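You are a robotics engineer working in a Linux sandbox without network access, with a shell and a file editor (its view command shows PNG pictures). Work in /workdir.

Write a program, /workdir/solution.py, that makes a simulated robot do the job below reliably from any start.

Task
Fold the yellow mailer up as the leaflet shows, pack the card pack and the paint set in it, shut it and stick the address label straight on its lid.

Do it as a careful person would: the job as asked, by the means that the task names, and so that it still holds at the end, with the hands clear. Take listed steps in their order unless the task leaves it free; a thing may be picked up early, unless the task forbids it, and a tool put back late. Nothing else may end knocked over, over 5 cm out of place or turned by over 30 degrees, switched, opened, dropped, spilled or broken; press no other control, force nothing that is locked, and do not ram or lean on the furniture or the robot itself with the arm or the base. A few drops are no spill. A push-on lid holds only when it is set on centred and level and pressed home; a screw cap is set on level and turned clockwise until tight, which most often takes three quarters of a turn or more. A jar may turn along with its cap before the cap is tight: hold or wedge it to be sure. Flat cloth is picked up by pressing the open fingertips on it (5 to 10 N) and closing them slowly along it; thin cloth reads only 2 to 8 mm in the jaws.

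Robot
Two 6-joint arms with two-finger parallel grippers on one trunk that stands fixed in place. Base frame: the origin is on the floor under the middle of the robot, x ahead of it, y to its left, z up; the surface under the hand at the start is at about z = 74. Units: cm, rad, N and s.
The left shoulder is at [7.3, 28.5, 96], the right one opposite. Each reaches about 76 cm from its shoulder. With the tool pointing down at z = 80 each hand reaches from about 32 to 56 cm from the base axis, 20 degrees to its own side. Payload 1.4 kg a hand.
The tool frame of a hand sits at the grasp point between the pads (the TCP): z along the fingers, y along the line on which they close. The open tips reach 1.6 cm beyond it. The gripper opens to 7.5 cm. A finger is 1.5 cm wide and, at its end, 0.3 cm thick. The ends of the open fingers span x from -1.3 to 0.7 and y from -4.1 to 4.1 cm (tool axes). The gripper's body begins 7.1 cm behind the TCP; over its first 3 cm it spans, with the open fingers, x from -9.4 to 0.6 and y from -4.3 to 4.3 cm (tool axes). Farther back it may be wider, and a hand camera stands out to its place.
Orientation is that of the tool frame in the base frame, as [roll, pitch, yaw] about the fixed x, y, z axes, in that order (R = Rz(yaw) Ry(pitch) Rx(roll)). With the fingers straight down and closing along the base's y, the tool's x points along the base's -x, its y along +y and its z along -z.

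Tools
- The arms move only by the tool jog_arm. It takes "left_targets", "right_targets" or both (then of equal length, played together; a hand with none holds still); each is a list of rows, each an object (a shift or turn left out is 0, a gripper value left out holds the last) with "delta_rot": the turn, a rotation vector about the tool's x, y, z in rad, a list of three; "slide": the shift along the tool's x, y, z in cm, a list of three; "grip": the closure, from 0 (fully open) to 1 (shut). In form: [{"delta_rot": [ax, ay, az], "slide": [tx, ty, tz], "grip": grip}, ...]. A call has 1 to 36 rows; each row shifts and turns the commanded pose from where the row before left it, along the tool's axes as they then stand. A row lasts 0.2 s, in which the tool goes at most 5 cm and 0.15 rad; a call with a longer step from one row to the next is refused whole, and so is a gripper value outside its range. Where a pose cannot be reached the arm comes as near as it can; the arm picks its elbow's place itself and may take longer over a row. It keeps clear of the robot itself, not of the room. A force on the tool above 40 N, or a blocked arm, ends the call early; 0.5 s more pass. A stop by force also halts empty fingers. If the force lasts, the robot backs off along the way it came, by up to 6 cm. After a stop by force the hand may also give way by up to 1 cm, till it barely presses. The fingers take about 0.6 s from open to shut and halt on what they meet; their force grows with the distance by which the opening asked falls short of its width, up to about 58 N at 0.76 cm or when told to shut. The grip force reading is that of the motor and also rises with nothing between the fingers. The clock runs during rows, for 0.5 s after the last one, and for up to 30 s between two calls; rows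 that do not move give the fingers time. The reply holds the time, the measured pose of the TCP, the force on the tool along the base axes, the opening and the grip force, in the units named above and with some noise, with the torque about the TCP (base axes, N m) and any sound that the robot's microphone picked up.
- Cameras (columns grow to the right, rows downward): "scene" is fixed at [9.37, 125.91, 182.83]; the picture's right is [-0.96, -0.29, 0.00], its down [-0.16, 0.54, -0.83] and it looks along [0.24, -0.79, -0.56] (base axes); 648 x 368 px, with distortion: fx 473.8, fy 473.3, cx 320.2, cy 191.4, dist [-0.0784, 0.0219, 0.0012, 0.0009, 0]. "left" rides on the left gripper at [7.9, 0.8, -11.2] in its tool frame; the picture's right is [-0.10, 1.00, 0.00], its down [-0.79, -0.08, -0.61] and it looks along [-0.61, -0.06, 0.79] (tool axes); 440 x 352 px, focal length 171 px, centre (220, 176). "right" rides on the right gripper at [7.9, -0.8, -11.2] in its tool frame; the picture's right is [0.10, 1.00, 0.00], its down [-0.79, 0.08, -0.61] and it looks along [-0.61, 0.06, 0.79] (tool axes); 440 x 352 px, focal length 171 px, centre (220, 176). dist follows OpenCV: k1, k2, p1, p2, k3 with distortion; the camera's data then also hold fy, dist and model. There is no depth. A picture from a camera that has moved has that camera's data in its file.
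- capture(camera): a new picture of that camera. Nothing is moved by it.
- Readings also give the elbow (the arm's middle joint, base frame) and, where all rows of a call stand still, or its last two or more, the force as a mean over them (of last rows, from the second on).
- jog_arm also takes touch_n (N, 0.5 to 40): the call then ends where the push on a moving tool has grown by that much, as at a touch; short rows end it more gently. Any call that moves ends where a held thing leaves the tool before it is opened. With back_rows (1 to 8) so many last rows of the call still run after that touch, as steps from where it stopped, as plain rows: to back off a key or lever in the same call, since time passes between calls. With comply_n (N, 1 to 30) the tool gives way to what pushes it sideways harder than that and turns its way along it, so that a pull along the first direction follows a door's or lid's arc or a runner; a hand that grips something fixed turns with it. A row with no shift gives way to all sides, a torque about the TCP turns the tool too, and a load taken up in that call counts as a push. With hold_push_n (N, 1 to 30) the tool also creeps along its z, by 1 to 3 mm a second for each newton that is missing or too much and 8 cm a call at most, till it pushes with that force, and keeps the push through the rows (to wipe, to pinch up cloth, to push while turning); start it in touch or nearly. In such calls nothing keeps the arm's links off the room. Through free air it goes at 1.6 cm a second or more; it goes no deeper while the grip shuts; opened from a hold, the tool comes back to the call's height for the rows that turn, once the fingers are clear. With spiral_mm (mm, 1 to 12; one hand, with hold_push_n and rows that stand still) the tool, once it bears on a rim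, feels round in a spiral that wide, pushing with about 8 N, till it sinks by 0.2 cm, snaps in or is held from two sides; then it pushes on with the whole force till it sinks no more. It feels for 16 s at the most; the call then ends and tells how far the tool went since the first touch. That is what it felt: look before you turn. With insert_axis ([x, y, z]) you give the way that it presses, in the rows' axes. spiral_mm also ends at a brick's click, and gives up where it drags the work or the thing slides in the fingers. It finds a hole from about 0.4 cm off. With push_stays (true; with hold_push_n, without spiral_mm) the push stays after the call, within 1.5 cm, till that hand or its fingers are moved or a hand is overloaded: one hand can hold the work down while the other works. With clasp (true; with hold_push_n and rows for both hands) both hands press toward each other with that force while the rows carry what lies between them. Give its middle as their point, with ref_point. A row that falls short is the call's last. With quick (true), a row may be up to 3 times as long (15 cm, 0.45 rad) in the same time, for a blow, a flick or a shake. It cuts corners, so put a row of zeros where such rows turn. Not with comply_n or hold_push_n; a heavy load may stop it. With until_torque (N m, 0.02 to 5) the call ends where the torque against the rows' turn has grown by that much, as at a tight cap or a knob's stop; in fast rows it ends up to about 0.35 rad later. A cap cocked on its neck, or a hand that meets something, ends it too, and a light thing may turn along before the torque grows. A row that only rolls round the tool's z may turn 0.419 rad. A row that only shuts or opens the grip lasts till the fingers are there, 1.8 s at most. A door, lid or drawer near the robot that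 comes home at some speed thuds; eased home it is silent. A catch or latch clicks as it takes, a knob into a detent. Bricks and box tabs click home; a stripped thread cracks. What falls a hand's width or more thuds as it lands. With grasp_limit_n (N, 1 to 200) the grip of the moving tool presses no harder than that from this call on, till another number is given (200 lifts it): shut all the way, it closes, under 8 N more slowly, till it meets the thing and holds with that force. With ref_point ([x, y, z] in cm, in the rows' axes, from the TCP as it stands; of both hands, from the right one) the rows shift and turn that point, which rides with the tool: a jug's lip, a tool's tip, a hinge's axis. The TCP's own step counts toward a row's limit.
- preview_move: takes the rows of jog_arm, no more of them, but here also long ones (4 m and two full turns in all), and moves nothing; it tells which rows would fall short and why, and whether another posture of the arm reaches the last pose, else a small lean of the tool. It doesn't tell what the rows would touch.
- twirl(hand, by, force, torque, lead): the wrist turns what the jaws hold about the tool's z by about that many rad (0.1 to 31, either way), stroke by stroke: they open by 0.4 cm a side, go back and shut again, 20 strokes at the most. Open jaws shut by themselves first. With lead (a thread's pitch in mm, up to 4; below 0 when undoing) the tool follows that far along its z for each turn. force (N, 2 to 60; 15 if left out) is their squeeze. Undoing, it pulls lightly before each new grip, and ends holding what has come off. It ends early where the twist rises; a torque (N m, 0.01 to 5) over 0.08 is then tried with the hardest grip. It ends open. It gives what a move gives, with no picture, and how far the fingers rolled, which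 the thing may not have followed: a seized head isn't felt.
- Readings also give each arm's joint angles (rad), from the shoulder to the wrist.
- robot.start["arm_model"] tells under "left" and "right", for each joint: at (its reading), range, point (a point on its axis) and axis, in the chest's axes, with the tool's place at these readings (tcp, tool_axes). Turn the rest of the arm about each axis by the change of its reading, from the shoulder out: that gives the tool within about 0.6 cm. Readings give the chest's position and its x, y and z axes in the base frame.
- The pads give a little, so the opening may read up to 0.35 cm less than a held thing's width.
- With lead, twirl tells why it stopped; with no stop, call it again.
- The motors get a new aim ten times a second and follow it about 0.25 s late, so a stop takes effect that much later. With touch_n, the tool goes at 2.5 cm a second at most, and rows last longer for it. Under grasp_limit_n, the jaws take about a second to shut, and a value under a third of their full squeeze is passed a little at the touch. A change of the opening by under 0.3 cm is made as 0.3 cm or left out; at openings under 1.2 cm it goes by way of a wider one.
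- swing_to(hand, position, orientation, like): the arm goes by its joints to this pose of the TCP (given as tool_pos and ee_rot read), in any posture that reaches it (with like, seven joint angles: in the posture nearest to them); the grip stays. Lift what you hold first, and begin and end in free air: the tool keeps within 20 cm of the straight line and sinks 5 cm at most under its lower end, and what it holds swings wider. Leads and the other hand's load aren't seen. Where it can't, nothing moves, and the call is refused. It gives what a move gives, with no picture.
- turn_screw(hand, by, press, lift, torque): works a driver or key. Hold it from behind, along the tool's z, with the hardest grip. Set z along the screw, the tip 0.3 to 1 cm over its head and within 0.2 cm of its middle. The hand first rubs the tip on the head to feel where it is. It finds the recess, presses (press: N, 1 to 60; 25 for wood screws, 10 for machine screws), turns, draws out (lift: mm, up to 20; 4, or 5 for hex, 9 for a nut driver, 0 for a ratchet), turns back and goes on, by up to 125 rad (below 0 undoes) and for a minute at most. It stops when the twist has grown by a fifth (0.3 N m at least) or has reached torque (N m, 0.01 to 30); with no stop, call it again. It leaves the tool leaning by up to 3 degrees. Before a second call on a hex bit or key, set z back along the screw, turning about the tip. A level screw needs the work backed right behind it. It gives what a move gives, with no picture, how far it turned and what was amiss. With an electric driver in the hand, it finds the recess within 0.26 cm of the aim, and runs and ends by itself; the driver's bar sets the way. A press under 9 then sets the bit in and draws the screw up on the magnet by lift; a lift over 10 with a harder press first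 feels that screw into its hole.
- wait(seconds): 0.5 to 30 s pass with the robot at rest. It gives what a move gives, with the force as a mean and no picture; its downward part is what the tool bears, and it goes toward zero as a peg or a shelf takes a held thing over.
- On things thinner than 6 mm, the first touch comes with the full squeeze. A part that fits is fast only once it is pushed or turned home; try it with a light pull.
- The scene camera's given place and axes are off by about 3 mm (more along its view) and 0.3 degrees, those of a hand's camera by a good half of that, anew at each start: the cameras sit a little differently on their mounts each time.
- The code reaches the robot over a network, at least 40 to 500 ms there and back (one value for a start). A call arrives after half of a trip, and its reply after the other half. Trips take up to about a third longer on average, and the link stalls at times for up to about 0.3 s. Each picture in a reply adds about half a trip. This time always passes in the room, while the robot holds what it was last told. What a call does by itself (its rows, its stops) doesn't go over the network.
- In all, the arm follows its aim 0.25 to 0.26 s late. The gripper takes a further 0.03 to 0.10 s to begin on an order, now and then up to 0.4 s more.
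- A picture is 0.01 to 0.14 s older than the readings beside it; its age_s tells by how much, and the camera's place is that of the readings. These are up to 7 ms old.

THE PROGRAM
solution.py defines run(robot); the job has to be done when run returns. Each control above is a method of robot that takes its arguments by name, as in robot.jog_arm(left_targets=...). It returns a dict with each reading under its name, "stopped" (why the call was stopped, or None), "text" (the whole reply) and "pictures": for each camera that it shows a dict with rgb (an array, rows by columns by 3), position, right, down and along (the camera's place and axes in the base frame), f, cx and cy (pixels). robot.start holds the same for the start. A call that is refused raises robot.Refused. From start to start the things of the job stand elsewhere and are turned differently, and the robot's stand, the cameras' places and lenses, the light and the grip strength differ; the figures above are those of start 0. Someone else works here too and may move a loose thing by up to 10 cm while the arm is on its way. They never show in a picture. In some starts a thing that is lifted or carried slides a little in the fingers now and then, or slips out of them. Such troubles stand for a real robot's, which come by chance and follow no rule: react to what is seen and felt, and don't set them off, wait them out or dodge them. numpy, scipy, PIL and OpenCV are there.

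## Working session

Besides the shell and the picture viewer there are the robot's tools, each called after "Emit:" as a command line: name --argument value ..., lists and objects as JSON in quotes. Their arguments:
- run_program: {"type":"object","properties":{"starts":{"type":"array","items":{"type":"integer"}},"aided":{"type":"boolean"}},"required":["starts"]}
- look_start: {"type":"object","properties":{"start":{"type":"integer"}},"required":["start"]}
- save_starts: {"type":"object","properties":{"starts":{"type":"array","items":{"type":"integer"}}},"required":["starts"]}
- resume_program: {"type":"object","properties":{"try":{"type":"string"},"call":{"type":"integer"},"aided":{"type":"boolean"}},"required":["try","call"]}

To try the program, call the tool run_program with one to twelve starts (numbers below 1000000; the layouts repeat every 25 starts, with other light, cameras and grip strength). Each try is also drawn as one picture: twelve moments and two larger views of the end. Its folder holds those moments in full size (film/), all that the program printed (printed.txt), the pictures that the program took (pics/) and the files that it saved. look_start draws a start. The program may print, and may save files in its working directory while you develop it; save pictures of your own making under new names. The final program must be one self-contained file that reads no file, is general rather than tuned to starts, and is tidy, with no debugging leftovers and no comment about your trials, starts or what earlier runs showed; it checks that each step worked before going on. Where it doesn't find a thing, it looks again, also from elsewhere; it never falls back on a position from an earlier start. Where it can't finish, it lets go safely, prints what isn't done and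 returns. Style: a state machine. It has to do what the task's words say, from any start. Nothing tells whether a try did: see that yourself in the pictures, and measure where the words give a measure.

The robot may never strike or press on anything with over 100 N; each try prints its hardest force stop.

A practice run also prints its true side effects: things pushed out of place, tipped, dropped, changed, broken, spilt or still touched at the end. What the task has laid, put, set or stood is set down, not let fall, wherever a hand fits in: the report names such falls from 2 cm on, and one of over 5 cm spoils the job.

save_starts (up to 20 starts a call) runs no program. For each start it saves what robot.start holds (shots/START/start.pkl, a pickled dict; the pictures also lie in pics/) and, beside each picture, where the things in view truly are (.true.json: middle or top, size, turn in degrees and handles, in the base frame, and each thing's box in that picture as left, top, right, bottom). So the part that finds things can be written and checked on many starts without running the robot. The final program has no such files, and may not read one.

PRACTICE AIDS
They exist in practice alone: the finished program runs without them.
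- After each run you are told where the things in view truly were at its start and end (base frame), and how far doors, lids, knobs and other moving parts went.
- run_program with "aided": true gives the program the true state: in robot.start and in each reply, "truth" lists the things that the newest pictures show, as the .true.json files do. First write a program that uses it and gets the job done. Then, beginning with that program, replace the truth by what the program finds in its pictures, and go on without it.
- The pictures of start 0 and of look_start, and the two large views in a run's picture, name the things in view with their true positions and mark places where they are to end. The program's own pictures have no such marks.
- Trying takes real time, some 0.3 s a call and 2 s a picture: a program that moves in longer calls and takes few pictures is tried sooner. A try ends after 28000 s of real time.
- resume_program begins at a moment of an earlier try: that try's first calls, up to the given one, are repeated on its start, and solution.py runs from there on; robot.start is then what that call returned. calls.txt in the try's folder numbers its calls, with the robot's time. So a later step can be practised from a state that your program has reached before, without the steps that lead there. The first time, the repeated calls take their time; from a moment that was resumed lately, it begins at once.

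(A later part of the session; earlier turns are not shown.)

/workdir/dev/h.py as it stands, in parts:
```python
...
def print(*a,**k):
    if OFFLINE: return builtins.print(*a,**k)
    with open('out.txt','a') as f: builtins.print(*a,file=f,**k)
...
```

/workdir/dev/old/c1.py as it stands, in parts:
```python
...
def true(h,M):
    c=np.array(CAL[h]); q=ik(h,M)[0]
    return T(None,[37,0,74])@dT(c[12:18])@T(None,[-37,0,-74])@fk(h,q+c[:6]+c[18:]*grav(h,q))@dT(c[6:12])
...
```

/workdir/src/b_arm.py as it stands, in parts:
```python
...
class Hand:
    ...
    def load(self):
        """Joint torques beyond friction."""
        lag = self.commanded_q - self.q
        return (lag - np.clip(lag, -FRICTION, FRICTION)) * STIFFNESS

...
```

```bash
cd /workdir; echo 66; dev/sh 072_start66 644,663p; dev/sh 072_start66 681,730p; echo 14; dev/sh 072_start14 525,574p
```

```text
66
== CK 686 fold the left wing t=1179
 > sweep a flap round left ((0.6/-0.2, 0, 60), (-1, 4), 156) cost 2.2 k5 li/finger1:1.7 j6:6.2
  best [-0.2 -0.4 -0.4 -0.4 -0.4] right (xy 9.0 -2.2 yaw -90 tilt 48, 5) other:-0.4 fr/finger4:0.7
 > hold the mailer down right (xy 9.0 -2.2 yaw -90 tilt 48, 5) cost 2.1 k1 fr/finger4:0.7 table/finger0:4.1
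#687 l [-37 -17 19.5] 0.4° F0,3,1 o0.00 
#688 r [9.1 -1.2 9.8] 0.2° F-0,1,1 o3.00 
 LOOK #690 fit 0.24 off -0.06 0.08 -0.0° | Rw=96 | ERR  
#691 r [9 -1.1 3.6] 0.2° F-0,1,1 o3.00 
#692 r [9.1 -1.5 3.3] 1.1° F1,1,6 o0.86 Ri=95 
 > sweep a flap round left ((0.4/-0.4, 0, 60), (-1, 4), 156) cost 2.4 k5 li/finger1:1.4 other:2.7
#693 l [-11.2 11.4 16.8] 0.2° F-0,-1,0 o0.00 
 LOOK #695 fit -0.23 0.04 off -0.06 0.08 0.3° | Rw=96 | ERR  
Could not fold the left wing: the mailer does not look as it should.
#696 l [-11.4 11.5 16.9] 0.1° F0,1,-0 o2.51 
#697 l [-13.2 8.6 22.7] 0.1° F0,5,1 o2.51 
#698 r [9.2 -1.6 3.2] 0.4° F1,0,1 o3.32 Rr=84 
#699 r [9 -6.5 8.2] 0.2° F-2,1,-2 o3.32 
#700 l [-36.5 -17.5 19.6] 0.1° F1,2,-0 o0.00 
#701 r [22 -8.8 19.6] 0.3° F-1,-1,-1 o0.00 
 LOOK #703 fit 0.54 off 0.26 -0.09 0.1° | Rw=96 | ERR  
== CK 717 fold the tuck flap t=1240
 > pinch a flap right ((-2.5, 0, 1), 2.4, 35, (li=-6 tu=94)) cost 1.1 k1 li/finger0:2.7 reach:10.9
#718 l [-36.2 -18.8 19.4] 0.2° F-0,2,0 o0.00 b 0.1 -0.9 -0.1 0° 
#719 r [-2.5 3.6 25.6] 0.4° F2,-2,-1 o4.64 b 0.1 -0.9 -0.1 0° 
 LOOK #721 fit 0.25 off 0.20 0.24 -0.2° | li=-2 Rw=96 Lw=96 | ERR  
#722 r [-2.5 7.9 20.7] 0.3° F2,-2,0 o4.64 
#723 r [-2.5 7.9 20.2] 0.5° F-2,1,1 o4.64 
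#724 r [-2.5 7.7 20.2] 0.6° F1,-0,-2 o4.64 
#725 r [-2.6 7.8 20.5] 0.2° F1,-1,-1 o4.64 
#726 r [-2.6 7.7 20.5] 0.4° F2,-2,-1 o2.24 
#727 r [-2.6 7.9 20.6] 0.6° F-3,1,1 o1.00 tu=8 li=5 b -0.1 2.8 0.0 0° 
#728 r [-2.7 5.8 20.5] 1.0° F-3,3,2 o0.22 tu=12 li=13 ba=91 b -0.1 5.4 0.4 0° t4 
#730 r [-2.3 3.8 15.6] 3.2° F-1,-0,2 o0.22 tu=35 li=41 b 0.3 10.6 1.0 1° t8 
#731 r [-2 2.6 11.1] 6.3° F-0,1,0 o3.59 tu=19 li=60 b 0.2 10.6 0.0 1° 
#732 r [-2.4 -0.2 20.3] 0.1° F-4,2,-1 o3.56 tu=15 li=29 b 0.2 10.6 -0.1 1° 
 LOOK #734 fit -0.17 -0.17 off 0.66 -2.68 8.5° | li=29 tu=15 Rw=96 Lw=96 | ERR li 0>4(29) tu 62>65(15) 
== CK 734 shut the lid t=1269
 > shut the lid right (-1, 15) cost 1.8 k0 j4:1.8 reach:2.2
#735 r [-0 3.8 23.7] 0.1° F0,-3,-1 o5.24 b -0.2 2.8 -0.1 -8° 
 LOOK #737 fit 0.35 off 0.17 0.21 -1.0° | li=29 tu=15 Rw=96 Lw=96 | ERR li 4>20(29) tu 65>65(15) 
Could not shut the lid: the mailer has moved.
#738 r [21.7 -19.3 19.5] 0.2° F1,3,1 o0.00 
 LOOK #740 fit 0.59 off 0.24 0.07 0.6° | tu=15 Rw=96 | ERR Rw 95>107(96) tu 65>61(15) ?tu12 ?Rw10 ?Lw15 
#741 l [-14.2 -6.9 11 ] 0.2° F-1,-3,0 o0.00 
 LOOK #742 fit 0.37 off 0.21 0.02 0.1° | li=29 tu=15 Rw=96 Lw=96 | ERR li 20>9(29) tu 65>64(15) ?li14 ?tu11 ?Rw23 
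#743 r [9.7 -10.2 12.6] 0.1° F1,-2,-0 o0.00 
 LOOK #744 fit 0.25 off 0.15 -0.01 0.2° | li=29 tu=15 Rw=96 Lw=96 | ERR li 20>8(29) tu 65>65(15) ?tu20 
== CK 744 make room to finish t=1298
 EFFORTS 54 -11 -98: 3.0
== CK 744 shut the lid t=1298
 > shut the lid right (1, 29) cost 2.1 k5 Lw/finger12:2.6 table/finger0:10.5
#745 l [-37.3 -28.1 19.3] 0.2° F1,2,0 o0.00 
#746 r [0.1 1.9 23.6] 0.2° F2,-3,-1 o5.37 
 LOOK #748 fit 0.36 off 0.68 0.24 -0.5° | li=29 tu=15 Rw=96 Lw=96 | ERR tu 65>28(15) ?tu31 
#749 r [-0.2 -0.8 20.1] 0.4° F-0,-0,1 o3.02 b -0.7 -0.3 -0.1 1° 
#750 r [0.1 -0.6 19.9] 0.2° F1,-1,-0 o3.02 b -0.7 -0.3 -0.1 1° 
#751 r [0.1 -1.1 17.8] 0.5° F-1,3,0 o5.00 li=39 b -0.7 -0.3 -0.1 1° 
#752 r [-0 -0.3 16.5] 1.3° F1,-2,3 o5.59 li=44 b -0.7 -0.3 -0.1 1° 
#753 r [0 -0.9 14.3] 1.7° F2,-3,2 o5.29 li=53 b -0.7 -0.3 -0.1 1° 
#754 r [-0.1 0.4 14.3] 1.0° F2,-4,1 o4.70 b -0.8 1.1 -0.1 1° 
#755 r [0.1 0.6 13 ] 0.8° F3,-5,1 o3.59 li=58 Li=104 b -0.6 2.4 -0.1 1° 
#756 r [-0 1.2 12.9] 0.4° F2,-2,2 o2.40 b -0.7 3.6 -0.1 2° 
#757 r [0 0.4 11.1] 0.5° F-2,4,0 o2.40 li=68 b -0.7 4.0 -0.1 2° 
#758 r [-0 -0 10.7] 1.1° F-2,3,-0 o2.40 li=71 b -0.6 3.9 -0.1 2° 
#759 r [0 -1.5 8.7] 0.8° F-2,3,1 o2.40 li=82 b -0.5 3.0 -0.1 1° 
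#760 r [0 -1.7 8.2] 0.9° F1,1,3 o2.67 li=86 b -0.5 2.9 -0.1 -0° 
#761 r [0 -4.4 7.7] 1.0° F2,-3,1 o6.02 fr=90 li=82 b -0.4 3.1 -0.1 -0° 
#762 r [-0.2 -4.6 6.7] 0.9° F-3,3,3 o6.02 tu=12 li=88 b -0.4 3.1 -0.1 -0° 
#763 r [-0.2 -4.6 6.8] 0.9° F-2,3,12 o6.02 tu=10 b -0.4 3.1 -0.1 -0° 
#764 r [-0.1 -4.5 6.8] 0.7° F2,-4,17 o6.02 tu=8 b -0.4 3.1 -0.1 -0° 
14
== CK 572 fold the tuck flap t=912
 > pinch a flap right ((2.5, 0, 1), 2.4, 18, (li=-6 tu=86)) cost 1.0 k1 li/finger0:3.7 j4:8.0
#573 l [-38.1 -10.6 19.5] 0.2° F-0,2,1 o0.00 b -0.2 -0.7 -0.1 1° 
#574 r [3.3 3.5 27.2] 5.7° F1,0,0 o4.61 b -0.2 -0.7 -0.1 1° 
 LOOK #576 fit 0.43 off -0.02 -0.02 0.8° | Rw=92 Lw=95 | ERR  
#577 r [2.9 5.7 21.5] 4.2° F-1,1,1 o4.61 
#578 r [3.1 5.7 20.3] 2.7° F3,-3,-0 o4.61 
#579 r [3 5.7 21 ] 2.7° F1,-2,-0 o4.61 
#580 r [2.9 5.7 21 ] 2.9° F2,-2,-1 o4.61 
#581 r [3.1 5.7 21 ] 3.4° F2,-4,-2 o1.38 li=2 
#582 r [3.2 5.3 21 ] 2.3° F1,-3,0 o0.24 tu=9 li=7 b 0.1 1.8 0.0 -0° t1 
#583 r [3 4.7 20.8] 3.2° F-1,4,1 o0.20 li=9 ba=91 b 0.2 1.9 0.0 -0° 
#585 r [2.9 3.7 18.1] 3.1° F0,-1,7 o0.20 tu=76 li=6 b 0.0 2.1 -0.1 -2° 
#586 r [3.7 1 10.6] 6.0° F1,-1,-0 o3.60 li=1 tu=64 b 0.0 2.1 -0.1 -2° 
#587 r [2.8 -0.7 21.2] 2.8° F-1,2,0 o3.60 tu=55 b 0.0 2.1 -0.1 -2° 
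 LOOK #589 fit 0.39 off -0.06 0.00 0.8° | tu=55 Rw=92 Lw=95 | ERR  
== CK 589 shut the lid t=938
 > shut the lid right (1, 15) cost 1.5 k0 j4:2.5 reach:2.8
#590 r [0.6 4.2 25.2] 4.6° F3,-4,-2 o5.10 
 LOOK #592 fit 0.35 off 0.09 0.04 0.6° | tu=55 Rw=92 Lw=95 | ERR tu 61>62(55) 
#593 r [0.4 5.3 22.7] 4.8° F-1,-0,1 o5.10 
#594 r [0.5 5.3 21.9] 3.8° F2,-2,-2 o5.10 
#595 r [0.6 5.3 21.6] 2.8° F1,-2,-1 o5.10 
#596 r [0.5 5.2 21.5] 2.5° F3,-5,-2 o5.10 
#597 r [0.4 4.9 20.2] 3.1° F-0,1,-0 o5.80 tu=68 li=4 
#598 r [0.2 4.9 19.1] 3.8° F0,2,2 o5.80 tu=87 
#599 r [0 4.1 17.9] 4.7° F1,-0,4 o5.39 tu=101 li=7 
#600 r [-0.2 2.9 15.3] 3.3° F1,-1,4 o4.69 tu=122 
#601 r [-0.4 2.8 14.5] 4.8° F0,-0,4 o3.66 tu=134 li=9 
#602 r [-0.3 3.2 13.7] 6.5° F-1,2,2 o2.36 tu=151 stopped in row 2 (right hand): the held thing left the tool; the commanded 
#603 r [-0.5 2.5 13.4] 2.3° F2,-2,3 o2.36 li=13 b -0.2 -0.3 -0.1 0° 
#604 r [-0.3 -0.3 11 ] 2.2° F-4,5,4 o2.40 tu=153 li=41 b -0.2 -0.4 -0.1 -1° 
#605 r [0 -0.7 10.5] 0.5° F1,0,2 o2.36 li=44 b 0.1 -0.8 -0.1 -1° stopped in row 4 (right hand): the held thing left the tool; the commanded 
#606 r [0.2 -0.8 10.3] 0.4° F-3,2,2 o2.12 tu=157 li=46 b 0.1 -0.9 -0.1 -1° 
#607 r [0.1 -1.7 9.1] 0.5° F-2,1,4 o2.47 tu=153 li=57 b 0.1 -0.8 -0.1 -1° 
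#608 r [0 -2.1 7.8] 0.6° F0,-0,4 o2.48 li=68 b 0.1 -0.8 -0.1 -1° 
#609 r [0.1 -4 8.4] 0.7° F1,-2,3 o5.98 tu=103 b 0.1 -0.9 -0.1 -1° 
#610 r [-0 -4.5 6.8] 0.5° F2,-1,3 o5.98 li=85 tu=94 b 0.1 -0.9 -0.1 -1° 
#611 r [-0.1 -4.5 6.1] 0.7° F1,1,10 o5.98 li=91 b 0.1 -1.0 -0.1 -1° 
#612 r [-0.2 -4.5 6.1] 0.6° F2,-1,16 o5.98 b 0.1 -1.0 -0.1 -1° 
#614 r [0.3 -4.9 13.8] 1.7° F-2,1,-1 o5.98 li=74 tu=101 b 0.1 -1.0 -0.1 -1° 
#615 r [21.2 -11 19.3] 1.5° F-0,4,1 o0.00 b 0.1 -1.0 -0.1 -1° 
 LOOK #617 fit 0.72 off 0.22 0.01 0.6° | li=74 tu=101 Rw=92 | ERR tu 90>90(101) 
Could not shut the lid: the lid does not stay shut.
 LOOK #619 fit 0.73 off 0.19 0.01 0.5° | li=74 tu=101 Rw=92 | ERR tu 90>90(101) ?Rw13 ?Lw12 
#620 r [8.8 4.3 10.9] 0.7° F1,-5,-0 o0.00 
 LOOK #621 fit 0.66 off 0.06 -0.03 0.4° | li=74 tu=101 Rw=92 Lw=95 | ERR Rw 92>78(92) tu 90>95(101) ?Rw20 ?Lw10 
#622 r [15.5 -7.6 11.7] 0.8° F-0,2,1 o0.00 
 LOOK #623 fit 0.66 off 0.14 -0.08 0.4° | li=74 tu=101 Rw=92 Lw=95 | ERR Rw 92>77(92) Lw 98>126(95) tu 90>94(101) ?Rw33 ?Lw23 
== CK 623 make room to finish t=982
```

```bash
cd /workdir; dev/sh 072_start55 654,725p; grep -l "CK.*stick the label" runs/0[5-7]*/out.txt; cat dev/h.py | head -80
```

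```text
== CK 699 shut the lid t=1224
 > shut the lid right (1, 22) cost 1.9 k4 Lw/finger12:2.2 j4:8.1
#700 r [0.1 2.8 23.7] 0.1° F-3,4,2 o5.04 
 LOOK #702 fit 0.46 off 0.00 0.05 0.5° | li=9 tu=56 Rw=96 Lw=92 | ERR  
#703 r [-0.1 3 21.1] 0.5° F-0,-1,2 o4.54 
#704 r [0.1 2.7 20.2] 0.8° F1,-1,-0 o4.54 tu=57 
#705 r [0.2 2.7 20.2] 0.8° F2,-2,-2 o4.54 
#706 r [0.1 2.8 21 ] 0.4° F1,-3,-1 o4.54 tu=56 
#707 r [-0.1 2.4 20 ] 0.5° F-2,3,2 o5.54 tu=65 
#708 r [-0 1.9 18.4] 0.4° F-1,1,3 o5.86 tu=83 li=12 
#709 r [0.1 1.7 16.7] 1.5° F2,-3,3 o5.54 tu=99 li=15 
#710 r [0.1 2.6 15.8] 0.4° F3,-6,0 o4.70 tu=116 li=12 
#711 r [0.1 2.4 14.7] 0.8° F0,-0,6 o3.59 tu=131 li=14 
#712 r [0 2.1 13.9] 1.1° F2,-4,4 o2.31 tu=146 li=19 Rr=87 
#713 r [-0.2 0.5 11.8] 0.6° F-3,3,5 o2.33 tu=151 li=35 
#714 r [-0.1 -1.2 9.8] 2.3° F-3,2,4 o2.35 li=56 
#715 r [-0.1 -1.7 8.6] 1.6° F-1,4,2 o2.33 li=65 
#716 r [-0 -1.9 7.5] 0.8° F-1,1,3 o2.46 tu=149 li=73 
#717 r [-0.1 -3.5 9 ] 1.1° F3,-1,2 o5.98 tu=104 li=66 
#718 r [-0.2 -4.1 7.2] 0.7° F-0,1,3 o5.98 li=82 tu=96 
#719 r [-0.2 -4.2 6.3] 0.7° F1,-0,8 o5.98 li=91 tu=90 
#720 r [-0.2 -4.1 6.4] 1.0° F-1,1,16 o5.98 
#722 r [0.1 -4.5 14.4] 0.4° F1,-2,0 o5.98 
#723 r [21 -15.8 19.4] 0.5° F0,3,1 o0.00 
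 LOOK #725 fit 0.66 off 0.10 -0.03 0.9° | tu=89 Rw=95 | ERR  
== CK 725 stick the label on t=1260
 > take the label left (38, 0, -1) cost 1.5 k4 Rw/finger12:3.2 table/finger0:6.4
#726 l [-28.7 -6.3 11.5] 0.5° F0,0,1 o6.47 
 LOOK #728 fit 0.65 off 0.08 -0.01 1.5° |  | ERR  
 NOTICE #728 label True true 47.7 20.4 -86 z81.5 off 0.23 -0.13 0.4° dz0.0 in box frame -28.91 0.08 4.6°
#729 l [-28.8 -3.6 9.7] 0.4° F1,-2,2 o6.47 b -0.1 0.0 -0.1 -2° 
#730 l [-28.9 -3.5 9.7] 0.4° F-0,-1,1 o6.47 b -0.1 0.0 -0.1 -2° 
#731 l [-29.1 -1.9 8.3] 0.4° F0,-2,2 o6.47 b -0.1 0.0 -0.1 -2° 
 tab 8.57 0.27 #732 jaws 0.00>0.04 grip 32 Fz 0  
#734 l [-29 -0.1 12.5] 0.3° F0,-1,-2 o0.02 b -0.1 0.0 -0.1 -2° 
#735 l [-29 -0.1 16.5] 0.4° F-0,-1,-2 o0.02 b -0.1 0.0 -0.1 -2° 
#736 l [-0.2 -0.6 14.7] 0.4° F-1,0,-0 o0.02 b -0.1 0.0 -0.1 -2° 
 LOOK #738 fit 0.59 off 0.12 -0.01 0.5° |  | ERR  
#739 l [-0.4 -0.6 12.6] 0.2° F2,1,1 o0.02 
#740 l [-0.3 -0.8 12.4] 0.2° F0,0,1 o0.02 
#741 l [-0.3 -2.6 7.2] 0.4° F-1,-0,1 o0.02 
 > pin the label right yaw -149 tilt 11 cost 0.4 k1 other:4.3 Rw/finger9:5.0
#742 r [-0.3 3.1 11.5] 0.5° F2,-6,-1 o0.00 li=88 
#743 r [-0.2 3.2 6.7] 0.6° F-1,3,4 o0.00 
#744 r [-0.3 3.1 6.9] 0.7° F0,0,18 o0.00 li=90 
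#745 l [-0.5 -2.6 7.3] 0.6° F5,2,-1 o2.14 tu=89 
#746 l [-0.6 -6.7 10 ] 0.7° F2,-0,-2 o2.14 a pose was out of reach
Could not stick the label on: a pose was out of reach.
#747 l [-0.3 -6.6 9.5] 1.1° F0,0,1 o4.64 
#748 l [-0.5 -12.3 12.9] 0.8° F3,1,-1 o4.64 
#749 r [-0.5 3.1 6.8] 0.2° F-1,2,0 o2.50 
#750 r [1 2.8 13.1] 0.6° F0,-0,-1 o2.50 
#751 r [21 -15.7 19.4] 0.3° F-1,2,2 o0.00 
#752 l [-38 -16.4 18.7] 0.3° F-0,2,1 o0.00 
 LOOK #754 fit 0.62 off 0.02 -0.17 1.1° |  | ERR  
== CK 754 make room to finish t=1317
== CK 754 stick the label on t=1317
 NOTICE #754 label False true 46.7 -8.3 -90 z80.2 off 33.89 -3.48 14.9° dz1.3 in box frame -0.39 -0.21 0.8°
#755 r [4.6 -1.6 13.6] 0.2° F0,-3,0 o0.00 
 NOTICE #756 label True true 46.7 -8.3 -90 z80.2 off -0.07 -0.07 0.4° dz0.1 in box frame -0.39 -0.21 0.7°
== CK 756 press the label down t=1325
 > press the label on right yaw -90 tilt 11 cost 0.3 k2 Rw/finger0:5.4 table/finger0:7.1
#757 r [0.1 2.7 10.4] 0.4° F2,-5,-0 o4.41 
 LOOK #759 fit 0.63 off -0.05 -0.03 0.7° |  | ERR  
#760 r [0.2 3.3 7.3] 0.7° F-2,5,-1 o0.88 Ri=93 
#761 r [0.1 1.1 7 ] 0.8° F2,-3,-1 o0.88 
#762 r [0.3 -1.4 6.5] 1.0° F0,1,-1 o0.88 
#763 r [0.2 -3.7 6.9] 0.7° F-0,1,-1 o0.88 
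#764 r [-0.1 3.4 7.3] 0.4° F1,-4,-1 o4.41 
#765 r [0.2 1 6.9] 0.9° F-0,1,-2 o4.41 
#766 r [0.1 -1.2 6.9] 0.9° F-0,-0,-0 o4.41 
#767 r [0.1 -3.8 6.7] 1.2° F-1,0,-2 o4.41 
runs/070_start0/out.txt
runs/070_start11/out.txt
runs/070_start15/out.txt
runs/070_start2/out.txt
runs/071_start4/out.txt
runs/071_start7/out.txt
runs/072_start55/out.txt
runs/072_start66/out.txt


# ======================= dev harness
import builtins, os, pickle, sys, types
np.set_printoptions(precision=2, suppress=True, linewidth=170)
OFFLINE='/runs/' not in os.getcwd()
START=0 if OFFLINE else int(os.getcwd().split('start')[-1]); VAR=START//25
def print(*a,**k):
    if OFFLINE: return builtins.print(*a,**k)
    with open('out.txt','a') as f: builtins.print(*a,file=f,**k)
TN={'front wall':'front','back wall':'back','lid':'lid','tuck flap':'tuck'}
for _s,_w in((1,'right'),(-1,'left')):
    for _a,_b in(('front ear','front ear'),('back ear','back ear'),('lid wing','wing'),('outer wall','outer'),('wall top','rim'),('inner wall','inner')): TN[_w+' '+_a]=(_b,_s)
def short(n): return n[:2] if isinstance(n,str) else 'LR'[n[1]>0]+''.join(w[0] for w in n[0].split())
def show_angles(A): return ' '.join('%s=%.0f'%(short(n),v) for n,v in A.items() if abs(v)>1.4)
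class Spy:
    "counts calls, keeps the newest truth, logs"
    def __init__(s,robot,n=0):
        s.robot=robot; s.n=n; s.start=robot.start; s.Refused=robot.Refused; s.truth={}; s.job=None; s.fresh={}; s.time=0; s.note(robot.start)
    def note(s,r):
        s.last=r; s.time=r.get('time',s.time); s.fresh={t['name']:t for t in r.get('truth',[])}; s.truth.update(s.fresh); s.stamp={**s.__dict__.get('stamp',{}),**dict.fromkeys(s.fresh,s.n)}
    def __getattr__(s,name):
        f=getattr(s.robot,name)
        def g(**k):
            r=f(**k); s.n+=1; s.note(r)
            for l in r['text'].split('\n'):
                if any(w in l for w in ('lick','sound','thud','heard')): print('  SOUND #%d'%s.n,l[:100])
            return r
        return g
    def angles(s,fresh=False): return {TN[n[14:]]:t['now'] for n,t in (s.fresh if fresh else s.truth).items() if 'now' in t and n[14:] in TN}
    def mailer(s):
        t=s.truth['yellow mailer']; m=Mailer(flat_pose(*t['centre'][:2],t['yaw']),s.angles())
        P=[(TN[n[14:]],u['centre']) for n,u in s.fresh.items() if 'now' in u]
        if len(P)>3 and t['tilt']<2:
            c=lambda n:np.r_[(PANELS[n][3].min(0)+PANELS[n][3].max(0))/2,.15]
            L=np.array([apply(inv(m.place)@m.frames[NAMES.index(n)],c(n)) for n,_ in P])[:,:2]; W=np.array([p for _,p in P])[:,:2]
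            L=L-L.mean(0); W=W-W.mean(0); yaw=np.degrees(np.arctan2((L[:,0]*W[:,1]-L[:,1]*W[:,0]).sum(),(L*W).sum()))
            m=m.but({'place':flat_pose(*t['centre'][:2],t['yaw']+np.clip(wrap(yaw-t['yaw']),-.5,.5))})
        return m
_play=Arms.play
VERBOSE=True; OBS=True
def _logged(self,paths,**o):
    stop=_play(self,paths,**o); sp=self.robot; r=sp.last
    if VERBOSE or stop:
        B=self.mailer.place; out='#%d %.0fs'%(sp.n,sp.time)
        for h in paths:
            M=h.pose; W=paths[h][-1].pose
            out+=' %s %s miss %s %.1f° F %s o%.2f'%(h.name[0],apply(inv(B)@M,(0,0,TIP)).round(1),(B[:3,:3].T@(apply(M,(0,0,TIP))-apply(W,(0,0,TIP)))).round(2),np.degrees(distance(M,W)[1]),(B[:3,:3].T@r[h.name+'_wrist_force']).round(),h.opening)
            d=distance(h.commanded,h.read)
            if d[0]>3: out+=' lag%.1f/%.2f'%d
        extra=[l for l in r['text'].split('\n') if not l.startswith(('left','right','chest','time','truth','stopped')) or 'short' in l]
        A=sp.angles(True); old=getattr(self,'_shown',{}); ch={n:v for n,v in A.items() if abs(v-old.get(n,0))>1.5}; self._shown={**old,**ch}
        out+=' '+' '.join('%s=%.0f'%(short(n),v) for n,v in ch.items())
        t=sp.fresh.get('yellow mailer')
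        if t:
            D=inv(B)@getattr(self,'G',np.eye(4))@flat_pose(*t['centre'][:2],t['yaw'],t['centre'][2]-.15)
            if np.linalg.norm(D[:3,3])>.35 or abs(yaw_of(D))>1.5 or t['tilt']>1: out+=' |box %.1f %.1f %.1f %.0f° t%.0f'%(*D[:3,3],yaw_of(D),t['tilt'])
        print(' '.join(out.split()).replace(' miss ',' m').replace('. ',' ').replace('.]',']').replace('[ ','['),(stop or '')[:75])
    return stop
Arms.play=_logged
def _register():
    m=types.ModuleType('sol'); sys.modules['sol']=m
    for k,v in list(globals().items()):
        if isinstance(v,type) and v.__module__ in(__name__,'sol'): v.__module__='sol'; setattr(m,k,v)
def checkpoint(job,tag=''):
    if OFFLINE: return
    _register(); sp=job.robot; keep=job.views; job.robot=None; job.views=job.views[-2:]
    pickle.dump((job,sp.truth,tag),open('ck_%d.pkl'%sp.n,'wb')); job.robot=sp; job.views=keep
    print('== CK %d %s t=%.0f'%(sp.n,tag,sp.time),show_angles(sp.angles()))
def restore(robot,run,n):
    _register(); job,tr,tag=pickle.load(open('/workdir/runs/%s/ck_%d.pkl'%(run,n),'rb')); job.robot=Spy(robot,n); job.robot.truth={**tr,**job.robot.truth}; return job,tag
def next_variant():
    "successive runs take successive entries of dev/queue"
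    q=open('/workdir/dev/queue').read().split(); open('/workdir/dev/queue','w').write(' '.join(q[1:])); print('VARIANT',q[0]); return q[0]

_jaws=Arms.jaws
def _lj(self,hand,o,**k):
    _jaws(self,hand,o,**k); sp=self.robot; r=sp.last
    if OFFLINE: return
    A=sp.angles(True); old=getattr(self,'_shown',{}); ch={n:v for n,v in A.items() if abs(v-old.get(n,0))>1.5}; self._shown={**old,**ch}
```

```bash
cd /workdir; for r in 070_start0 070_start11 070_start15 070_start2 071_start4 071_start7; do echo "-- $r"; W=130 dev/part $r "CK.*shut the lid" | grep -E "^ >|o5.9|o6.0|LOOK|Could|CK" | tail -n 8 | sed -E 's/(== CK [0-9]+ [a-z ]+ t=[0-9]+).*/\1/'; grep -hE "^END" runs/$r/out.txt; done; grep -h "SOUND" runs/072_start55/out.txt runs/072_start14/out.txt | cut -c1-120; sed -n 1,60p src/a_geo.py
```

```text
-- 070_start0
#643 r [0.1 4.8 19.2] F-4,4,3 o6.07 tu=86 
#653 r [-0 -4 8.3] F2,-1,2 o6.07 tu=103 li=72 b 0.1 -0.4 -0.1 -1° 
#654 r [-0.1 -4.3 7.1] F0,1,6 o6.07 tu=97 li=82 b 0.1 -0.4 -0.1 -1° 
#655 r [-0.1 -4.3 7.1] F-1,1,14 o6.05 b 0.1 -0.4 -0.1 -1° 
#656 r [-0.1 -4.3 7.1] F2,-1,20 o6.05 b 0.1 -0.4 -0.1 -1° 
#658 r [0.2 -4.8 13.7] F1,-1,-1 o6.05 tu=88 li=50 b 0.1 -0.5 -0.1 -1° 
 LOOK #661 fit 0.36 off 0.18 -0.10 0.6° | li=50 tu=88 Rfe=90 Rbe=90 Rw=96 Ro=90 Rr=83 Ri=96 | ERR li 90>88(50) 
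Could not shut the lid: the lid does not stay shut.
END stick the label on t=1508
-- 070_start11
#743 l [0 4.6 19.3] F2,2,3 o6.05 tu=85 li=5 
#753 l [0 -4.1 8.3] F-3,-3,2 o6.02 tu=103 li=72 b -0.1 -0.7 -0.1 1° 
#754 l [0.1 -4.3 7.2] F1,3,9 o6.02 li=82 tu=98 b -0.1 -0.7 -0.1 1° 
#755 l [0.1 -4.3 7.1] F-1,1,13 o5.98 b -0.1 -0.7 -0.1 1° 
#756 l [0.1 -4.3 7 ] F-1,1,22 o6.02 b -0.1 -0.7 -0.1 1° 
#758 l [-0.2 -4.7 13.8] F2,2,-0 o5.98 tu=90 li=49 b -0.2 -0.8 -0.1 1° 
 LOOK #761 fit 0.29 off -0.00 0.03 -0.1° | tu=90 Lfe=90 Lbe=90 Lw=95 Lo=90 Lr=82 Li=98 | ERR tu 90>82(90) 
== CK 761 stick the label on t=1180
END stick the label on t=1378
-- 070_start15
== CK 656 shut the lid t=1193
 > shut the lid left (-1, 29) cost 2.1 k5 Rw/finger12:2.7 table/finger0:10.5
 LOOK #659 fit 0.57 off 0.01 0.08 -0.2° | fr=90 ba=90 tu=56 Rw=96 Rr=87 Ri=92 Lw=95 Lr=80 Li=99 | ERR  
#664 l [-0.1 5.3 20.8] F2,2,1 o6.01 tu=65 li=3 
 LOOK #682 fit 0.72 off 0.15 -0.10 -0.1° | Rfe=90 Rw=95 Rr=87 Lfe=90 Lbe=90 Lw=95 Lo=90 Lr=80 Li=99 | ERR  
== CK 682 stick the label on t=1231
END CRASH t=1317
-- 070_start2
== CK 918 shut the lid t=1347
 > shut the lid right (1, 22) cost 1.8 k4 Lw/finger12:2.3 j4:10.8
 LOOK #922 fit 0.46 off 0.00 -0.01 0.9° | ba=90 tu=56 Rbe=90 Rw=95 Rr=79 Ri=100 Lbe=90 Lw=95 Lr=83 Li=96 | ERR  
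 LOOK #942 fit 0.73 off 0.01 -0.08 0.7° | li=62 tu=105 Rfe=90 Rbe=90 Rw=95 Ro=90 Rr=79 Ri=100 | ERR  
Could not shut the lid: the lid does not stay shut.
END CRASH t=1494
-- 071_start4
#1346 l [0 4.7 19.5] F4,5,3 o6.05 tu=87 li=4 
#1355 l [0.2 -3.4 8.4] F1,1,2 o5.98 tu=103 li=71 
#1356 l [0.3 -3.8 6.8] F2,3,4 o5.98 li=86 tu=94 
#1357 l [0.3 -3.8 6.2] F1,1,11 o5.98 li=91 tu=89 
#1358 l [0.3 -3.8 6.2] F-1,-0,15 o5.98 
#1360 l [-0.3 -4.4 14 ] F-0,1,-2 o5.98 
 LOOK #1363 fit 0.66 off 0.26 -0.05 0.1° | Rw=95 Lw=89 | ERR  
== CK 1363 stick the label on t=2042
END None t=2116
-- 071_start7
== CK 717 shut the lid t=1024
 > shut the lid right (1, 29) cost 2.1 k5 Lw/finger12:2.6 table/finger0:10.5
 LOOK #720 fit 0.32 off 0.06 0.11 -0.3° | tu=56 Rw=94 Lw=87 | ERR  
#722 r [-0 4.7 20.7] F-3,2,1 o5.90 tu=67 li=3 
 LOOK #740 fit 0.70 off 0.04 0.04 0.2° | li=91 Rw=94 | ERR  
== CK 740 stick the label on t=1053
END stick the label on t=1221
  SOUND #475 heard: click, click
  SOUND #555 heard: click, click
  SOUND #412 heard: click, click
  SOUND #485 heard: click, click
from collections import Counter, namedtuple
from contextlib import suppress
from copy import deepcopy
from functools import cached_property, partial
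from itertools import product

import cv2
import numpy as np
from scipy.ndimage import grey_erosion, map_coordinates
from scipy.optimize import least_squares
from scipy.spatial.distance import cdist
from scipy.spatial.transform import Rotation

# ---------------------------------------------------------------- geometry

X, Y, Z = np.eye(3)
TABLE = 74.0


def vec(*values):
    return np.array(values, float)


def unit(v):
    return np.asarray(v, float) / np.linalg.norm(v)


def sind(deg):
    return np.sin(np.radians(deg))


def cosd(deg):
    return np.cos(np.radians(deg))


def wrap(deg, period=360):
    return (deg + period / 2) % period - period / 2


def turn(axis, deg):
    """Rotation matrix about an axis."""
    x, y, z = unit(axis)
    K = np.array([[0, -z, y], [z, 0, -x], [-y, x, 0]])
    return np.eye(3) + sind(deg) * K + (1 - cosd(deg)) * K @ K


def rot(axis, angle):
    """Rotation matrices about a coordinate axis (0, 1 or 2), for any array of angles."""
    i, j = (axis + 1) % 3, (axis + 2) % 3
    R = np.zeros(np.shape(angle) + (3, 3))
    R[..., axis, axis] = 1
    R[..., i, i] = R[..., j, j] = np.cos(angle)
    R[..., j, i] = np.sin(angle)
    R[..., i, j] = -R[..., j, i]
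    return R


def pose(R=None, p=(0, 0, 0)):
    M = np.zeros(np.shape(p)[:-1] + (4, 4))
    M[..., :3, :3] = np.eye(3) if R is None else R
```

```bash
cd /workdir; for r in 070_start2 070_start15 071_start7 071_start4; do echo "-- $r"; W=110 dev/part $r "CK.*shut the lid" | grep -E "^#" | grep -E "tu=|li=" | tail -n 13 | sed -E 's/ b [-0-9. ]+°//; s/\[[^]]*\]//' | cut -c1-60 | paste - - ; done; python3 - <<'E'
import json
d=json.load(open('/workdir/shots/0/pics/000_scene.true.json')) if False else None
import glob
f=glob.glob('/workdir/shots/0/pics/*scene*.true.json'); print(f)
d=json.load(open(f[0])); 
d=d if isinstance(d,list) else d.get('things',d)
for t in d:
    if any(k in t['name'] for k in ('lid','tuck','front wall')) or t['name']=='yellow mailer': print({k:v for k,v in t.items() if k!='box'})
E
sed -n '/^PANELS/,/^NAMES/p;/^def .*panel/,/^$/p' src/a_geo.py | head -60
```

```text
-- 070_start2
#924 r  F-4,5,1 o5.80 tu=65 li=3 	#925 r  F-1,2,2 o5.80 tu=83 
#926 r  F0,-1,2 o5.40 tu=94 li=8 	#927 r  F1,-2,2 o4.80 tu=112 li=11 
#928 r  F-1,-0,11 o3.65 tu=121 li=9 	#929 r  F0,-1,5 o2.30 tu=147 li=28 
#930 r  F-2,2,5 o2.30 tu=149 li=42 	#931 r  F-2,1,2 o2.30 li=52 
#932 r  F-1,-0,3 o2.30 li=62 	#933 r  F-0,0,3 o2.42 li=71 
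#934 r  F1,-2,2 o6.10 tu=103 	#935 r  F-2,3,5 o6.10 tu=98 li=82 
#939 r  F1,-1,-2 o6.10 tu=105 li=62 	
-- 070_start15
#664 l  F2,2,1 o6.01 tu=65 li=3 	#665 l  F2,1,2 o6.30 tu=85 li=6 
#666 l  F-0,0,4 o5.59 tu=98 li=11 	#667 l  F-6,-3,2 o4.98 tu=117 li=8 
#668 l  F-0,-0,5 o3.72 tu=129 li=11 	#669 l  F0,0,6 o2.23 tu=147 li=21 
#670 l  F4,2,4 o2.25 tu=152 li=44 	#671 l  F4,0,4 o2.25 li=53 
#672 l  F0,1,3 o2.29 li=63 	#673 l  F1,-0,4 o2.42 tu=150 li=75 
#674 l  F-2,-1,2 o6.11 tu=102 	#675 l  F0,2,6 o6.11 tu=98 li=82 
#679 l  F1,-0,-1 o6.11 tu=88 li=50 	
-- 071_start7
#722 r  F-3,2,1 o5.90 tu=67 li=3 	#723 r  F-3,3,3 o6.19 tu=86 li=6 
#724 r  F2,-1,3 o5.59 tu=100 li=9 	#725 r  F1,-1,4 o4.96 tu=115 
#726 r  F1,1,5 o3.78 tu=132 li=12 	#727 r  F1,-0,3 o2.31 tu=148 li=19 
#728 r  F-2,2,5 o2.31 tu=152 li=34 	#729 r  F-3,2,3 o2.31 tu=150 li=54 
#730 r  F-1,1,3 o2.31 li=64 	#731 r  F-1,1,3 o2.62 tu=146 li=73 
#732 r  F0,0,3 o6.11 tu=103 li=69 	#733 r  F0,0,3 o6.11 li=84 tu=96 
#734 r  F0,1,9 o6.11 li=91 tu=89 Lw=89 	
-- 071_start4
#1345 l  F0,1,-0 o6.05 tu=67 li=2 	#1346 l  F4,5,3 o6.05 tu=87 li=4 
#1347 l  F0,-1,3 o5.54 tu=99 li=9 	#1348 l  F1,1,3 o4.93 tu=115 li=11 ba=91 
#1349 l  F1,1,5 o3.74 tu=130 li=13 	#1350 l  F-2,-2,6 o2.21 tu=147 li=20 
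#1351 l  F3,2,5 o2.30 tu=150 li=38 	#1352 l  F3,1,4 o2.30 li=52 
#1353 l  F2,-0,4 o2.30 li=65 	#1354 l  F1,-1,4 o2.42 tu=148 li=74 
#1355 l  F1,1,2 o5.98 tu=103 li=71 	#1356 l  F2,3,4 o5.98 li=86 tu=94 
#1357 l  F1,1,11 o5.98 li=91 tu=89 	
['/workdir/shots/0/pics/000_scene.true.json']
{'name': 'yellow mailer', 'centre': [45.9, -10.2, 74.1], 'size': [18.6, 11.8, 0.3], 'yaw': -168.0, 'tilt': 0, 'foot_top_z': [74.0, 74.3]}
{'name': 'yellow mailer right lid wing', 'centre': [39.5, -29.8, 74.1], 'handles': [[37.6, -31.4, 74.1]], 'moves': 'turns', 'axis': [-0.21, 0.98, 0.0], 'pivot': [41.6, -29.1, 74.1], 'now': 0.0, 'shut_open': [90.0, 0.0]}
{'name': 'yellow mailer lid', 'centre': [49.7, -27.5, 74.1], 'moves': 'turns', 'axis': [-0.98, -0.21, 0.0], 'pivot': [48.5, -21.9, 74.1], 'now': -0.0, 'shut_open': [90.0, 0.0]}
{'name': 'yellow mailer front wall', 'centre': [44.1, -1.4, 74.1], 'moves': 'turns', 'axis': [0.98, 0.21, 0.0], 'pivot': [44.7, -4.4, 74.1], 'now': 0.0, 'shut_open': [90.0, 0.0]}
{'name': 'yellow mailer tuck flap', 'centre': [51.5, -35.7, 74.1], 'handles': [[51.9, -37.6, 74.1]], 'moves': 'turns', 'axis': [-0.98, -0.21, 0.0], 'pivot': [50.9, -33.1, 74.1], 'now': -0.0, 'shut_open': [90.0, 0.0]}
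def mailer_panels():
    """name: (parent, middle of the crease, direction away from it, outline)."""
    panels = {
        'base': (None, (0, 0), (0, 1), mirrored([(9.32, -5.91), (9.32, 5.91)])),
        'front': ('base', (0, -5.91), (0, -1), mirrored([(8.99, -11.95), (8.99, -5.91)])),
        'back': ('base', (0, 5.91), (0, 1), mirrored([(8.99, 5.91), (8.99, 11.97)])),
        'lid': ('back', (0, 11.97), (0, 1), mirrored([(8.22, 11.97), (8.22, 23.46)])),
        'tuck': ('lid', (0, 23.46), (0, 1), mirrored(
            [(7.75, 23.46), (7.75, 27), (7.5, 27.9), (6.7, 28.65), (5.6, 28.95)]))}
    ear = [(8.99, 6.15), (14.5, 6.15), (14.5, 10.15), (12.3, 11.65), (8.99, 11.85)]
    pairs = {
        'front ear': ('front', (8.99, -9), [(x, -y) for x, y in ear[::-1]]),
        'back ear': ('back', (8.99, 9), ear),
        'wing': ('lid', (8.22, 18.5), [(8.22, 12.05), (9.5, 12.6), (11, 13.7), (12.4, 15.5), (13.4, 17.1),
                                       (13.45, 19), (13.3, 21.1), (8.22, 22.9)]),
        'outer': ('base', (9.32, 0), [(9.32, -5.95), (15.44, -5.95), (15.44, 5.95), (9.32, 5.95)]),
        'rim': ('outer', (15.44, 0), [(15.44, -5.65), (16.11, -5.65), (16.11, 5.65), (15.44, 5.65)]),
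        'inner': ('rim', (16.11, 0), [(16.11, -5.65), (22, -5.35), (22, 5.35), (16.11, 5.65)])}
    for s in (1, -1):
        for name, (parent, (x, y), outline) in pairs.items():
            panels[name, s] = ((parent, s) if parent in pairs else parent, (s * x, y), (s, 0),
                               [(s * a, b) for a, b in outline[::s]])
    return {name: (parent, vec(*crease, CARD / 2), vec(*away, 0), np.array(outline, float))
            for name, (parent, crease, away, outline) in panels.items()}

PANELS = mailer_panels()
NAMES = list(PANELS)
def beside_panels(local, which=slice(None)):
    """How far points, given in each panel's own frame, lie outside its outline."""
    return (EDGE_LINES[which, :, :2] @ local[..., :2].swapaxes(-1, -2) + EDGE_LINES[which, :, 2:]).max(-2)

def panel_gaps(frames, centres, which=slice(None)):
    """Distance of each panel (rows) from each point (columns)."""
    local = in_frames(frames, centres)
    return np.hypot(np.maximum(beside_panels(local, which), 0), local[..., 2] - CARD / 2) - CARD / 2
```

```bash
cd /workdir; for s in 59 69 70 55 14 66 60 63; do echo "-- $s"; W=150 dev/part 072_start$s "CK.*stand the front" | grep -E "sweep|fr=|fe=" | grep -vE "^== CK.*stand" | sed -E 's/(== CK [0-9]+) [a-z ]+ t=[0-9]+/\1/; s/ [LR](i|be)=[0-9]+//g; s/ fit [-0-9. ]+ off [-0-9. ]+°//' | cut -c1-120; done
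```

```text
-- 59
 > sweep a flap round left ((0.2/0.0, 0, 0), (4, 4.8), 168) cost 1.0 k2 Lfe/finger5:2.5 trunk/cam:8.6
 LOOK #233 | fr=59 | ERR  
-- 69
 > sweep a flap round left ((0.0/-0.2, 0, -60), (4, 4.8), 168) cost 1.2 k2 Lfe/finger4:2.8 trunk/cam:6.5
 LOOK #222 | fr=58 | ERR  
 > sweep a flap round left ((0.0/-0.2, 0, -60), (4, 4.8), 168) cost 1.2 k2 Lfe/finger4:2.8 other:6.4
 LOOK #227 | fr=58 | ERR  
#228 l [-3.6 -1 3.9] F-2,-5,16 o0.00 fr=146 Rfe=-24 Lfe=-24 
#230 l [-4.3 -7.3 10.5] F-0,0,-1 o0.00 fr=84 Rfe=-32 Lfe=-32 
 LOOK #232 | fr=84 Rfe=-32 Lfe=-32 | ERR Lfe 0>0(-32) Rfe 0>0(-32) 
== CK 232 Lfe=-32 fr=84 Rfe=-32
-- 70
 > sweep a flap round left ((0.0/-0.2, 0, -60), (4, 4.8), 168) cost 1.2 k2 Lfe/finger4:2.8 trunk/cam:7.4
 LOOK #284 | fr=58 | ERR  
 > sweep a flap round left ((0.0/-0.2, 0, -60), (4, 4.8), 168) cost 1.2 k2 Lfe/finger4:2.8 other:7.0
 LOOK #289 | fr=58 | ERR  
#290 l [-3.7 -1.7 3.7] F-3,-5,16 o0.00 fr=145 Rfe=-21 Lfe=-21 
#292 l [-4.2 -7.6 10.6] F-0,0,-2 o0.00 fr=82 Rfe=-18 Lfe=-18 
 LOOK #294 | fr=82 Rfe=-18 Lfe=-18 | ERR Rfe 0>0(-18) Lfe 0>0(-18) 
 > sweep a flap round left ((0.0/-0.2, 0, 0), (4, 4.8), 168) cost 0.8 k1 Lfe/finger6:2.2 trunk/cam:3.8
 LOOK #297 | fr=82 Rfe=-18 Lfe=-18 | ERR Rfe 0>0(-18) Lfe 0>0(-18) ?Rbe10 
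#298 l [-3.9 -1.9 3.2] F-2,-6,13 o0.00 fr=150 Lfe=-37 Rfe=-37 
#300 l [-4.2 -7.9 10.5] F-1,-1,-1 o0.00 fr=89 Rfe=-31 Lfe=-31 
 LOOK #302 | fr=89 Rfe=-31 Lfe=-31 | ERR Rfe 0>0(-31) Lfe 0>0(-31) ?Rbe12 
 LOOK #304 | fr=89 Rfe=-31 Lfe=-31 | ERR Rfe 0>0(-31) Lfe 0>0(-31) ?Rbe11 
 LOOK #306 | fr=89 Rfe=-31 Lfe=-31 | ERR Rfe 0>0(-31) Lfe 0>0(-31) ?fr9 ?Rbe11 
== CK 306 Rfe=-31 fr=89 Lfe=-31
-- 55
 > sweep a flap round left ((0.0/-0.2, 0, -60), (4, 4.8), 168) cost 1.1 k2 Lfe/finger4:3.0 trunk/cam:8.4
 LOOK #229 | fr=55 | ERR  
 > sweep a flap round left ((0.0/-0.2, 0, -60), (4, 4.8), 168) cost 1.3 k4 other:2.0 Lfe/finger2:3.9
 LOOK #234 | fr=55 | ERR  
#235 l [-3.3 -3.7 2.6] F-3,-5,9 o0.00 fr=138 Rfe=-8 Lfe=-8 
#237 l [-4 -7.5 10.3] F-1,-2,-2 o0.00 fr=77 Rfe=-1 Lfe=-1 
 LOOK #239 | fr=77 | ERR  
 > sweep a flap round left ((0.0/-0.2, 0, 0), (4, 4.8), 168) cost 0.7 k2 Lfe/finger6:2.6 other:6.2
 LOOK #242 | fr=77 | ERR  
#243 l [-3.7 -2.2 3.8] F-3,-3,11 o0.00 fr=143 Lfe=-15 Rfe=-15 
#245 l [-3.8 -7.8 10.5] F-1,-0,-1 o0.00 fr=83 Rfe=-7 Lfe=-7 
 LOOK #247 | fr=83 Rfe=-7 Lfe=-7 | ERR Rfe 0>0(-7) Lfe 0>0(-7) 
== CK 247 fr=83 Rfe=-7 Lfe=-7
-- 14
 > sweep a flap round left ((0.0/-0.2, 0, -60), (4, 4.8), 168) cost 1.1 k2 Lfe/finger4:2.9 trunk/cam:7.2
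 LOOK #247 | fr=59 | ERR Lbe 78>78(72) 
 > sweep a flap round left ((0.0/-0.2, 0, -60), (4, 4.8), 168) cost 1.3 k4 other:2.1 Lfe/finger2:3.9
 LOOK #252 | fr=59 | ERR  
#253 l [-3.7 -2.2 3.6] F-1,-4,11 o0.00 fr=142 Lfe=-14 Rfe=-14 
#255 l [-4.1 -7.5 10.3] F-2,-1,-0 o0.03 fr=78 Rfe=-6 Lfe=-6 
 LOOK #257 | fr=78 Rfe=-6 Lfe=-6 | ERR  
 > sweep a flap round left ((0.0/-0.2, 0, 0), (4, 4.8), 168) cost 0.7 k1 trunk/cam:2.5 Lfe/finger6:2.5
 LOOK #260 | fr=78 Rfe=-6 Lfe=-6 | ERR  
#261 l [-3.8 -2 3.7] F-3,-4,12 o0.02 fr=144 Lfe=-21 Rfe=-21 
#263 l [-4.2 -7.8 10.5] F0,0,0 o0.03 fr=84 Rfe=-10 Lfe=-10 
 LOOK #265 | fr=84 Rfe=-10 Lfe=-10 | ERR Lfe 0>0(-10) Rfe 0>0(-10) 
== CK 265 fr=84 Lfe=-10 Rfe=-10
-- 66
 > sweep a flap round left ((0.0/-0.2, 0, -30), (4, 4.8), 168) cost 1.1 k1 trunk/cam:2.2 Lfe/finger4:2.7
 LOOK #218 | fr=54 | ERR  
 > sweep a flap round left ((0.0/-0.2, 0, -30), (4, 4.8), 168) cost 1.1 k1 trunk/cam:2.2 Lfe/finger4:2.7
 LOOK #223 | fr=54 | ERR  
#224 l [-3.8 -2.1 3.9] F-2,-3,12 o0.00 fr=143 Lfe=-18 Rfe=-18 
#226 l [-4.2 -7.8 10.2] F-1,-0,-1 o0.00 fr=81 Rfe=-11 Lfe=-11 
 LOOK #228 | fr=81 Rfe=-11 Lfe=-11 | ERR Lfe 0>0(-11) Rfe 0>0(-11) 
 > sweep a flap round left ((0.0/-0.2, 0, 0), (4, 4.8), 168) cost 0.7 k1 Lfe/finger6:2.6 trunk/cam:4.4
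 LOOK #231 | fr=81 Rfe=-11 Lfe=-11 | ERR Lfe 0>0(-11) Rfe 0>0(-11) 
#232 l [-3.9 -2 3.6] F-2,-2,12 o0.00 fr=146 Lfe=-26 Rfe=-26 
#234 l [-4.1 -8 10.5] F-1,-2,-1 o0.00 fr=85 Rfe=-12 Lfe=-12 
 LOOK #236 | fr=85 Rfe=-12 Lfe=-12 | ERR Lfe 0>0(-12) Rfe 0>0(-12) 
== CK 236 fr=85 Lfe=-12 Rfe=-12
-- 60
 > sweep a flap round left ((0.0/-0.2, 0, -60), (4, 4.8), 168) cost 1.1 k2 Lfe/finger4:2.9 trunk/cam:6.4
 LOOK #367 | fr=54 | ERR  
 > sweep a flap round left ((0.0/-0.2, 0, -60), (4, 4.8), 168) cost 1.3 k5 other:2.2 Lfe/finger0:4.2
 LOOK #372 | fr=54 | ERR  
#373 l [-3.9 -2.6 3.2] F-3,-7,11 o0.00 fr=142 Lfe=-13 Rfe=-13 
#375 l [-4 -7.5 10.2] F1,-1,-1 o0.00 fr=78 Rfe=-5 Lfe=-5 
 LOOK #377 | fr=78 Rfe=-5 Lfe=-5 | ERR  
 > sweep a flap round left ((0.0/-0.2, 0, 0), (4, 4.8), 168) cost 0.8 k1 trunk/cam:2.1 Lfe/finger6:2.5
 LOOK #380 | fr=78 Rfe=-5 Lfe=-5 | ERR  
#381 l [-3.8 -2.2 3.5] F-2,-4,12 o0.00 fr=144 Lfe=-19 Rfe=-19 
#383 l [-4.1 -7.9 10.5] F1,0,-1 o0.00 fr=84 Rfe=-8 Lfe=-8 
 LOOK #385 | fr=84 Rfe=-8 Lfe=-8 | ERR Lfe 0>0(-8) Rfe 0>0(-8) 
== CK 385 Lfe=-8 Rfe=-8 fr=84
-- 63
 > sweep a flap round left ((0.0/-0.2, 0, -90), (4, 4.8), 168) cost 1.2 k1 Lfe/finger7:3.1 trunk/body:4.6
 LOOK #249 | fr=59 | ERR  
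 > sweep a flap round left ((0.0/-0.2, 0, -90), (4, 4.8), 168) cost 1.4 k4 other:2.2 Lfe/finger2:4.1
 LOOK #254 | fr=59 | ERR  
#255 l [-4 -2.4 3.4] F-4,-7,15 o0.00 fr=143 Lfe=-16 Rfe=-16 
#257 l [-4.2 -7.3 10.5] F0,1,-2 o0.00 fr=79 Rfe=-7 Lfe=-7 
 LOOK #259 | fr=79 Rfe=-7 Lfe=-7 | ERR Lfe 0>0(-7) Rfe 0>0(-7) 
 > sweep a flap round left ((0.0/0.0, 0, 0), (4, 4.8), 168) cost 1.0 k3 other:2.2 Lfe/finger6:3.6
 LOOK #262 | fr=79 Rfe=-7 Lfe=-7 | ERR Lfe 0>0(-7) Rfe 0>0(-7) 
#263 l [-3.9 -2.1 3.6] F-2,-4,12 o0.00 fr=145 Lfe=-22 Rfe=-22 
#265 l [-4.1 -7.8 10.4] F3,4,0 o0.00 fr=84 Rfe=-10 Lfe=-10 
 LOOK #267 | fr=84 Rfe=-10 Lfe=-10 | ERR Lfe 0>0(-10) Rfe 0>0(-10) 
== CK 267 Lfe=-10 Rfe=-10 fr=84
```

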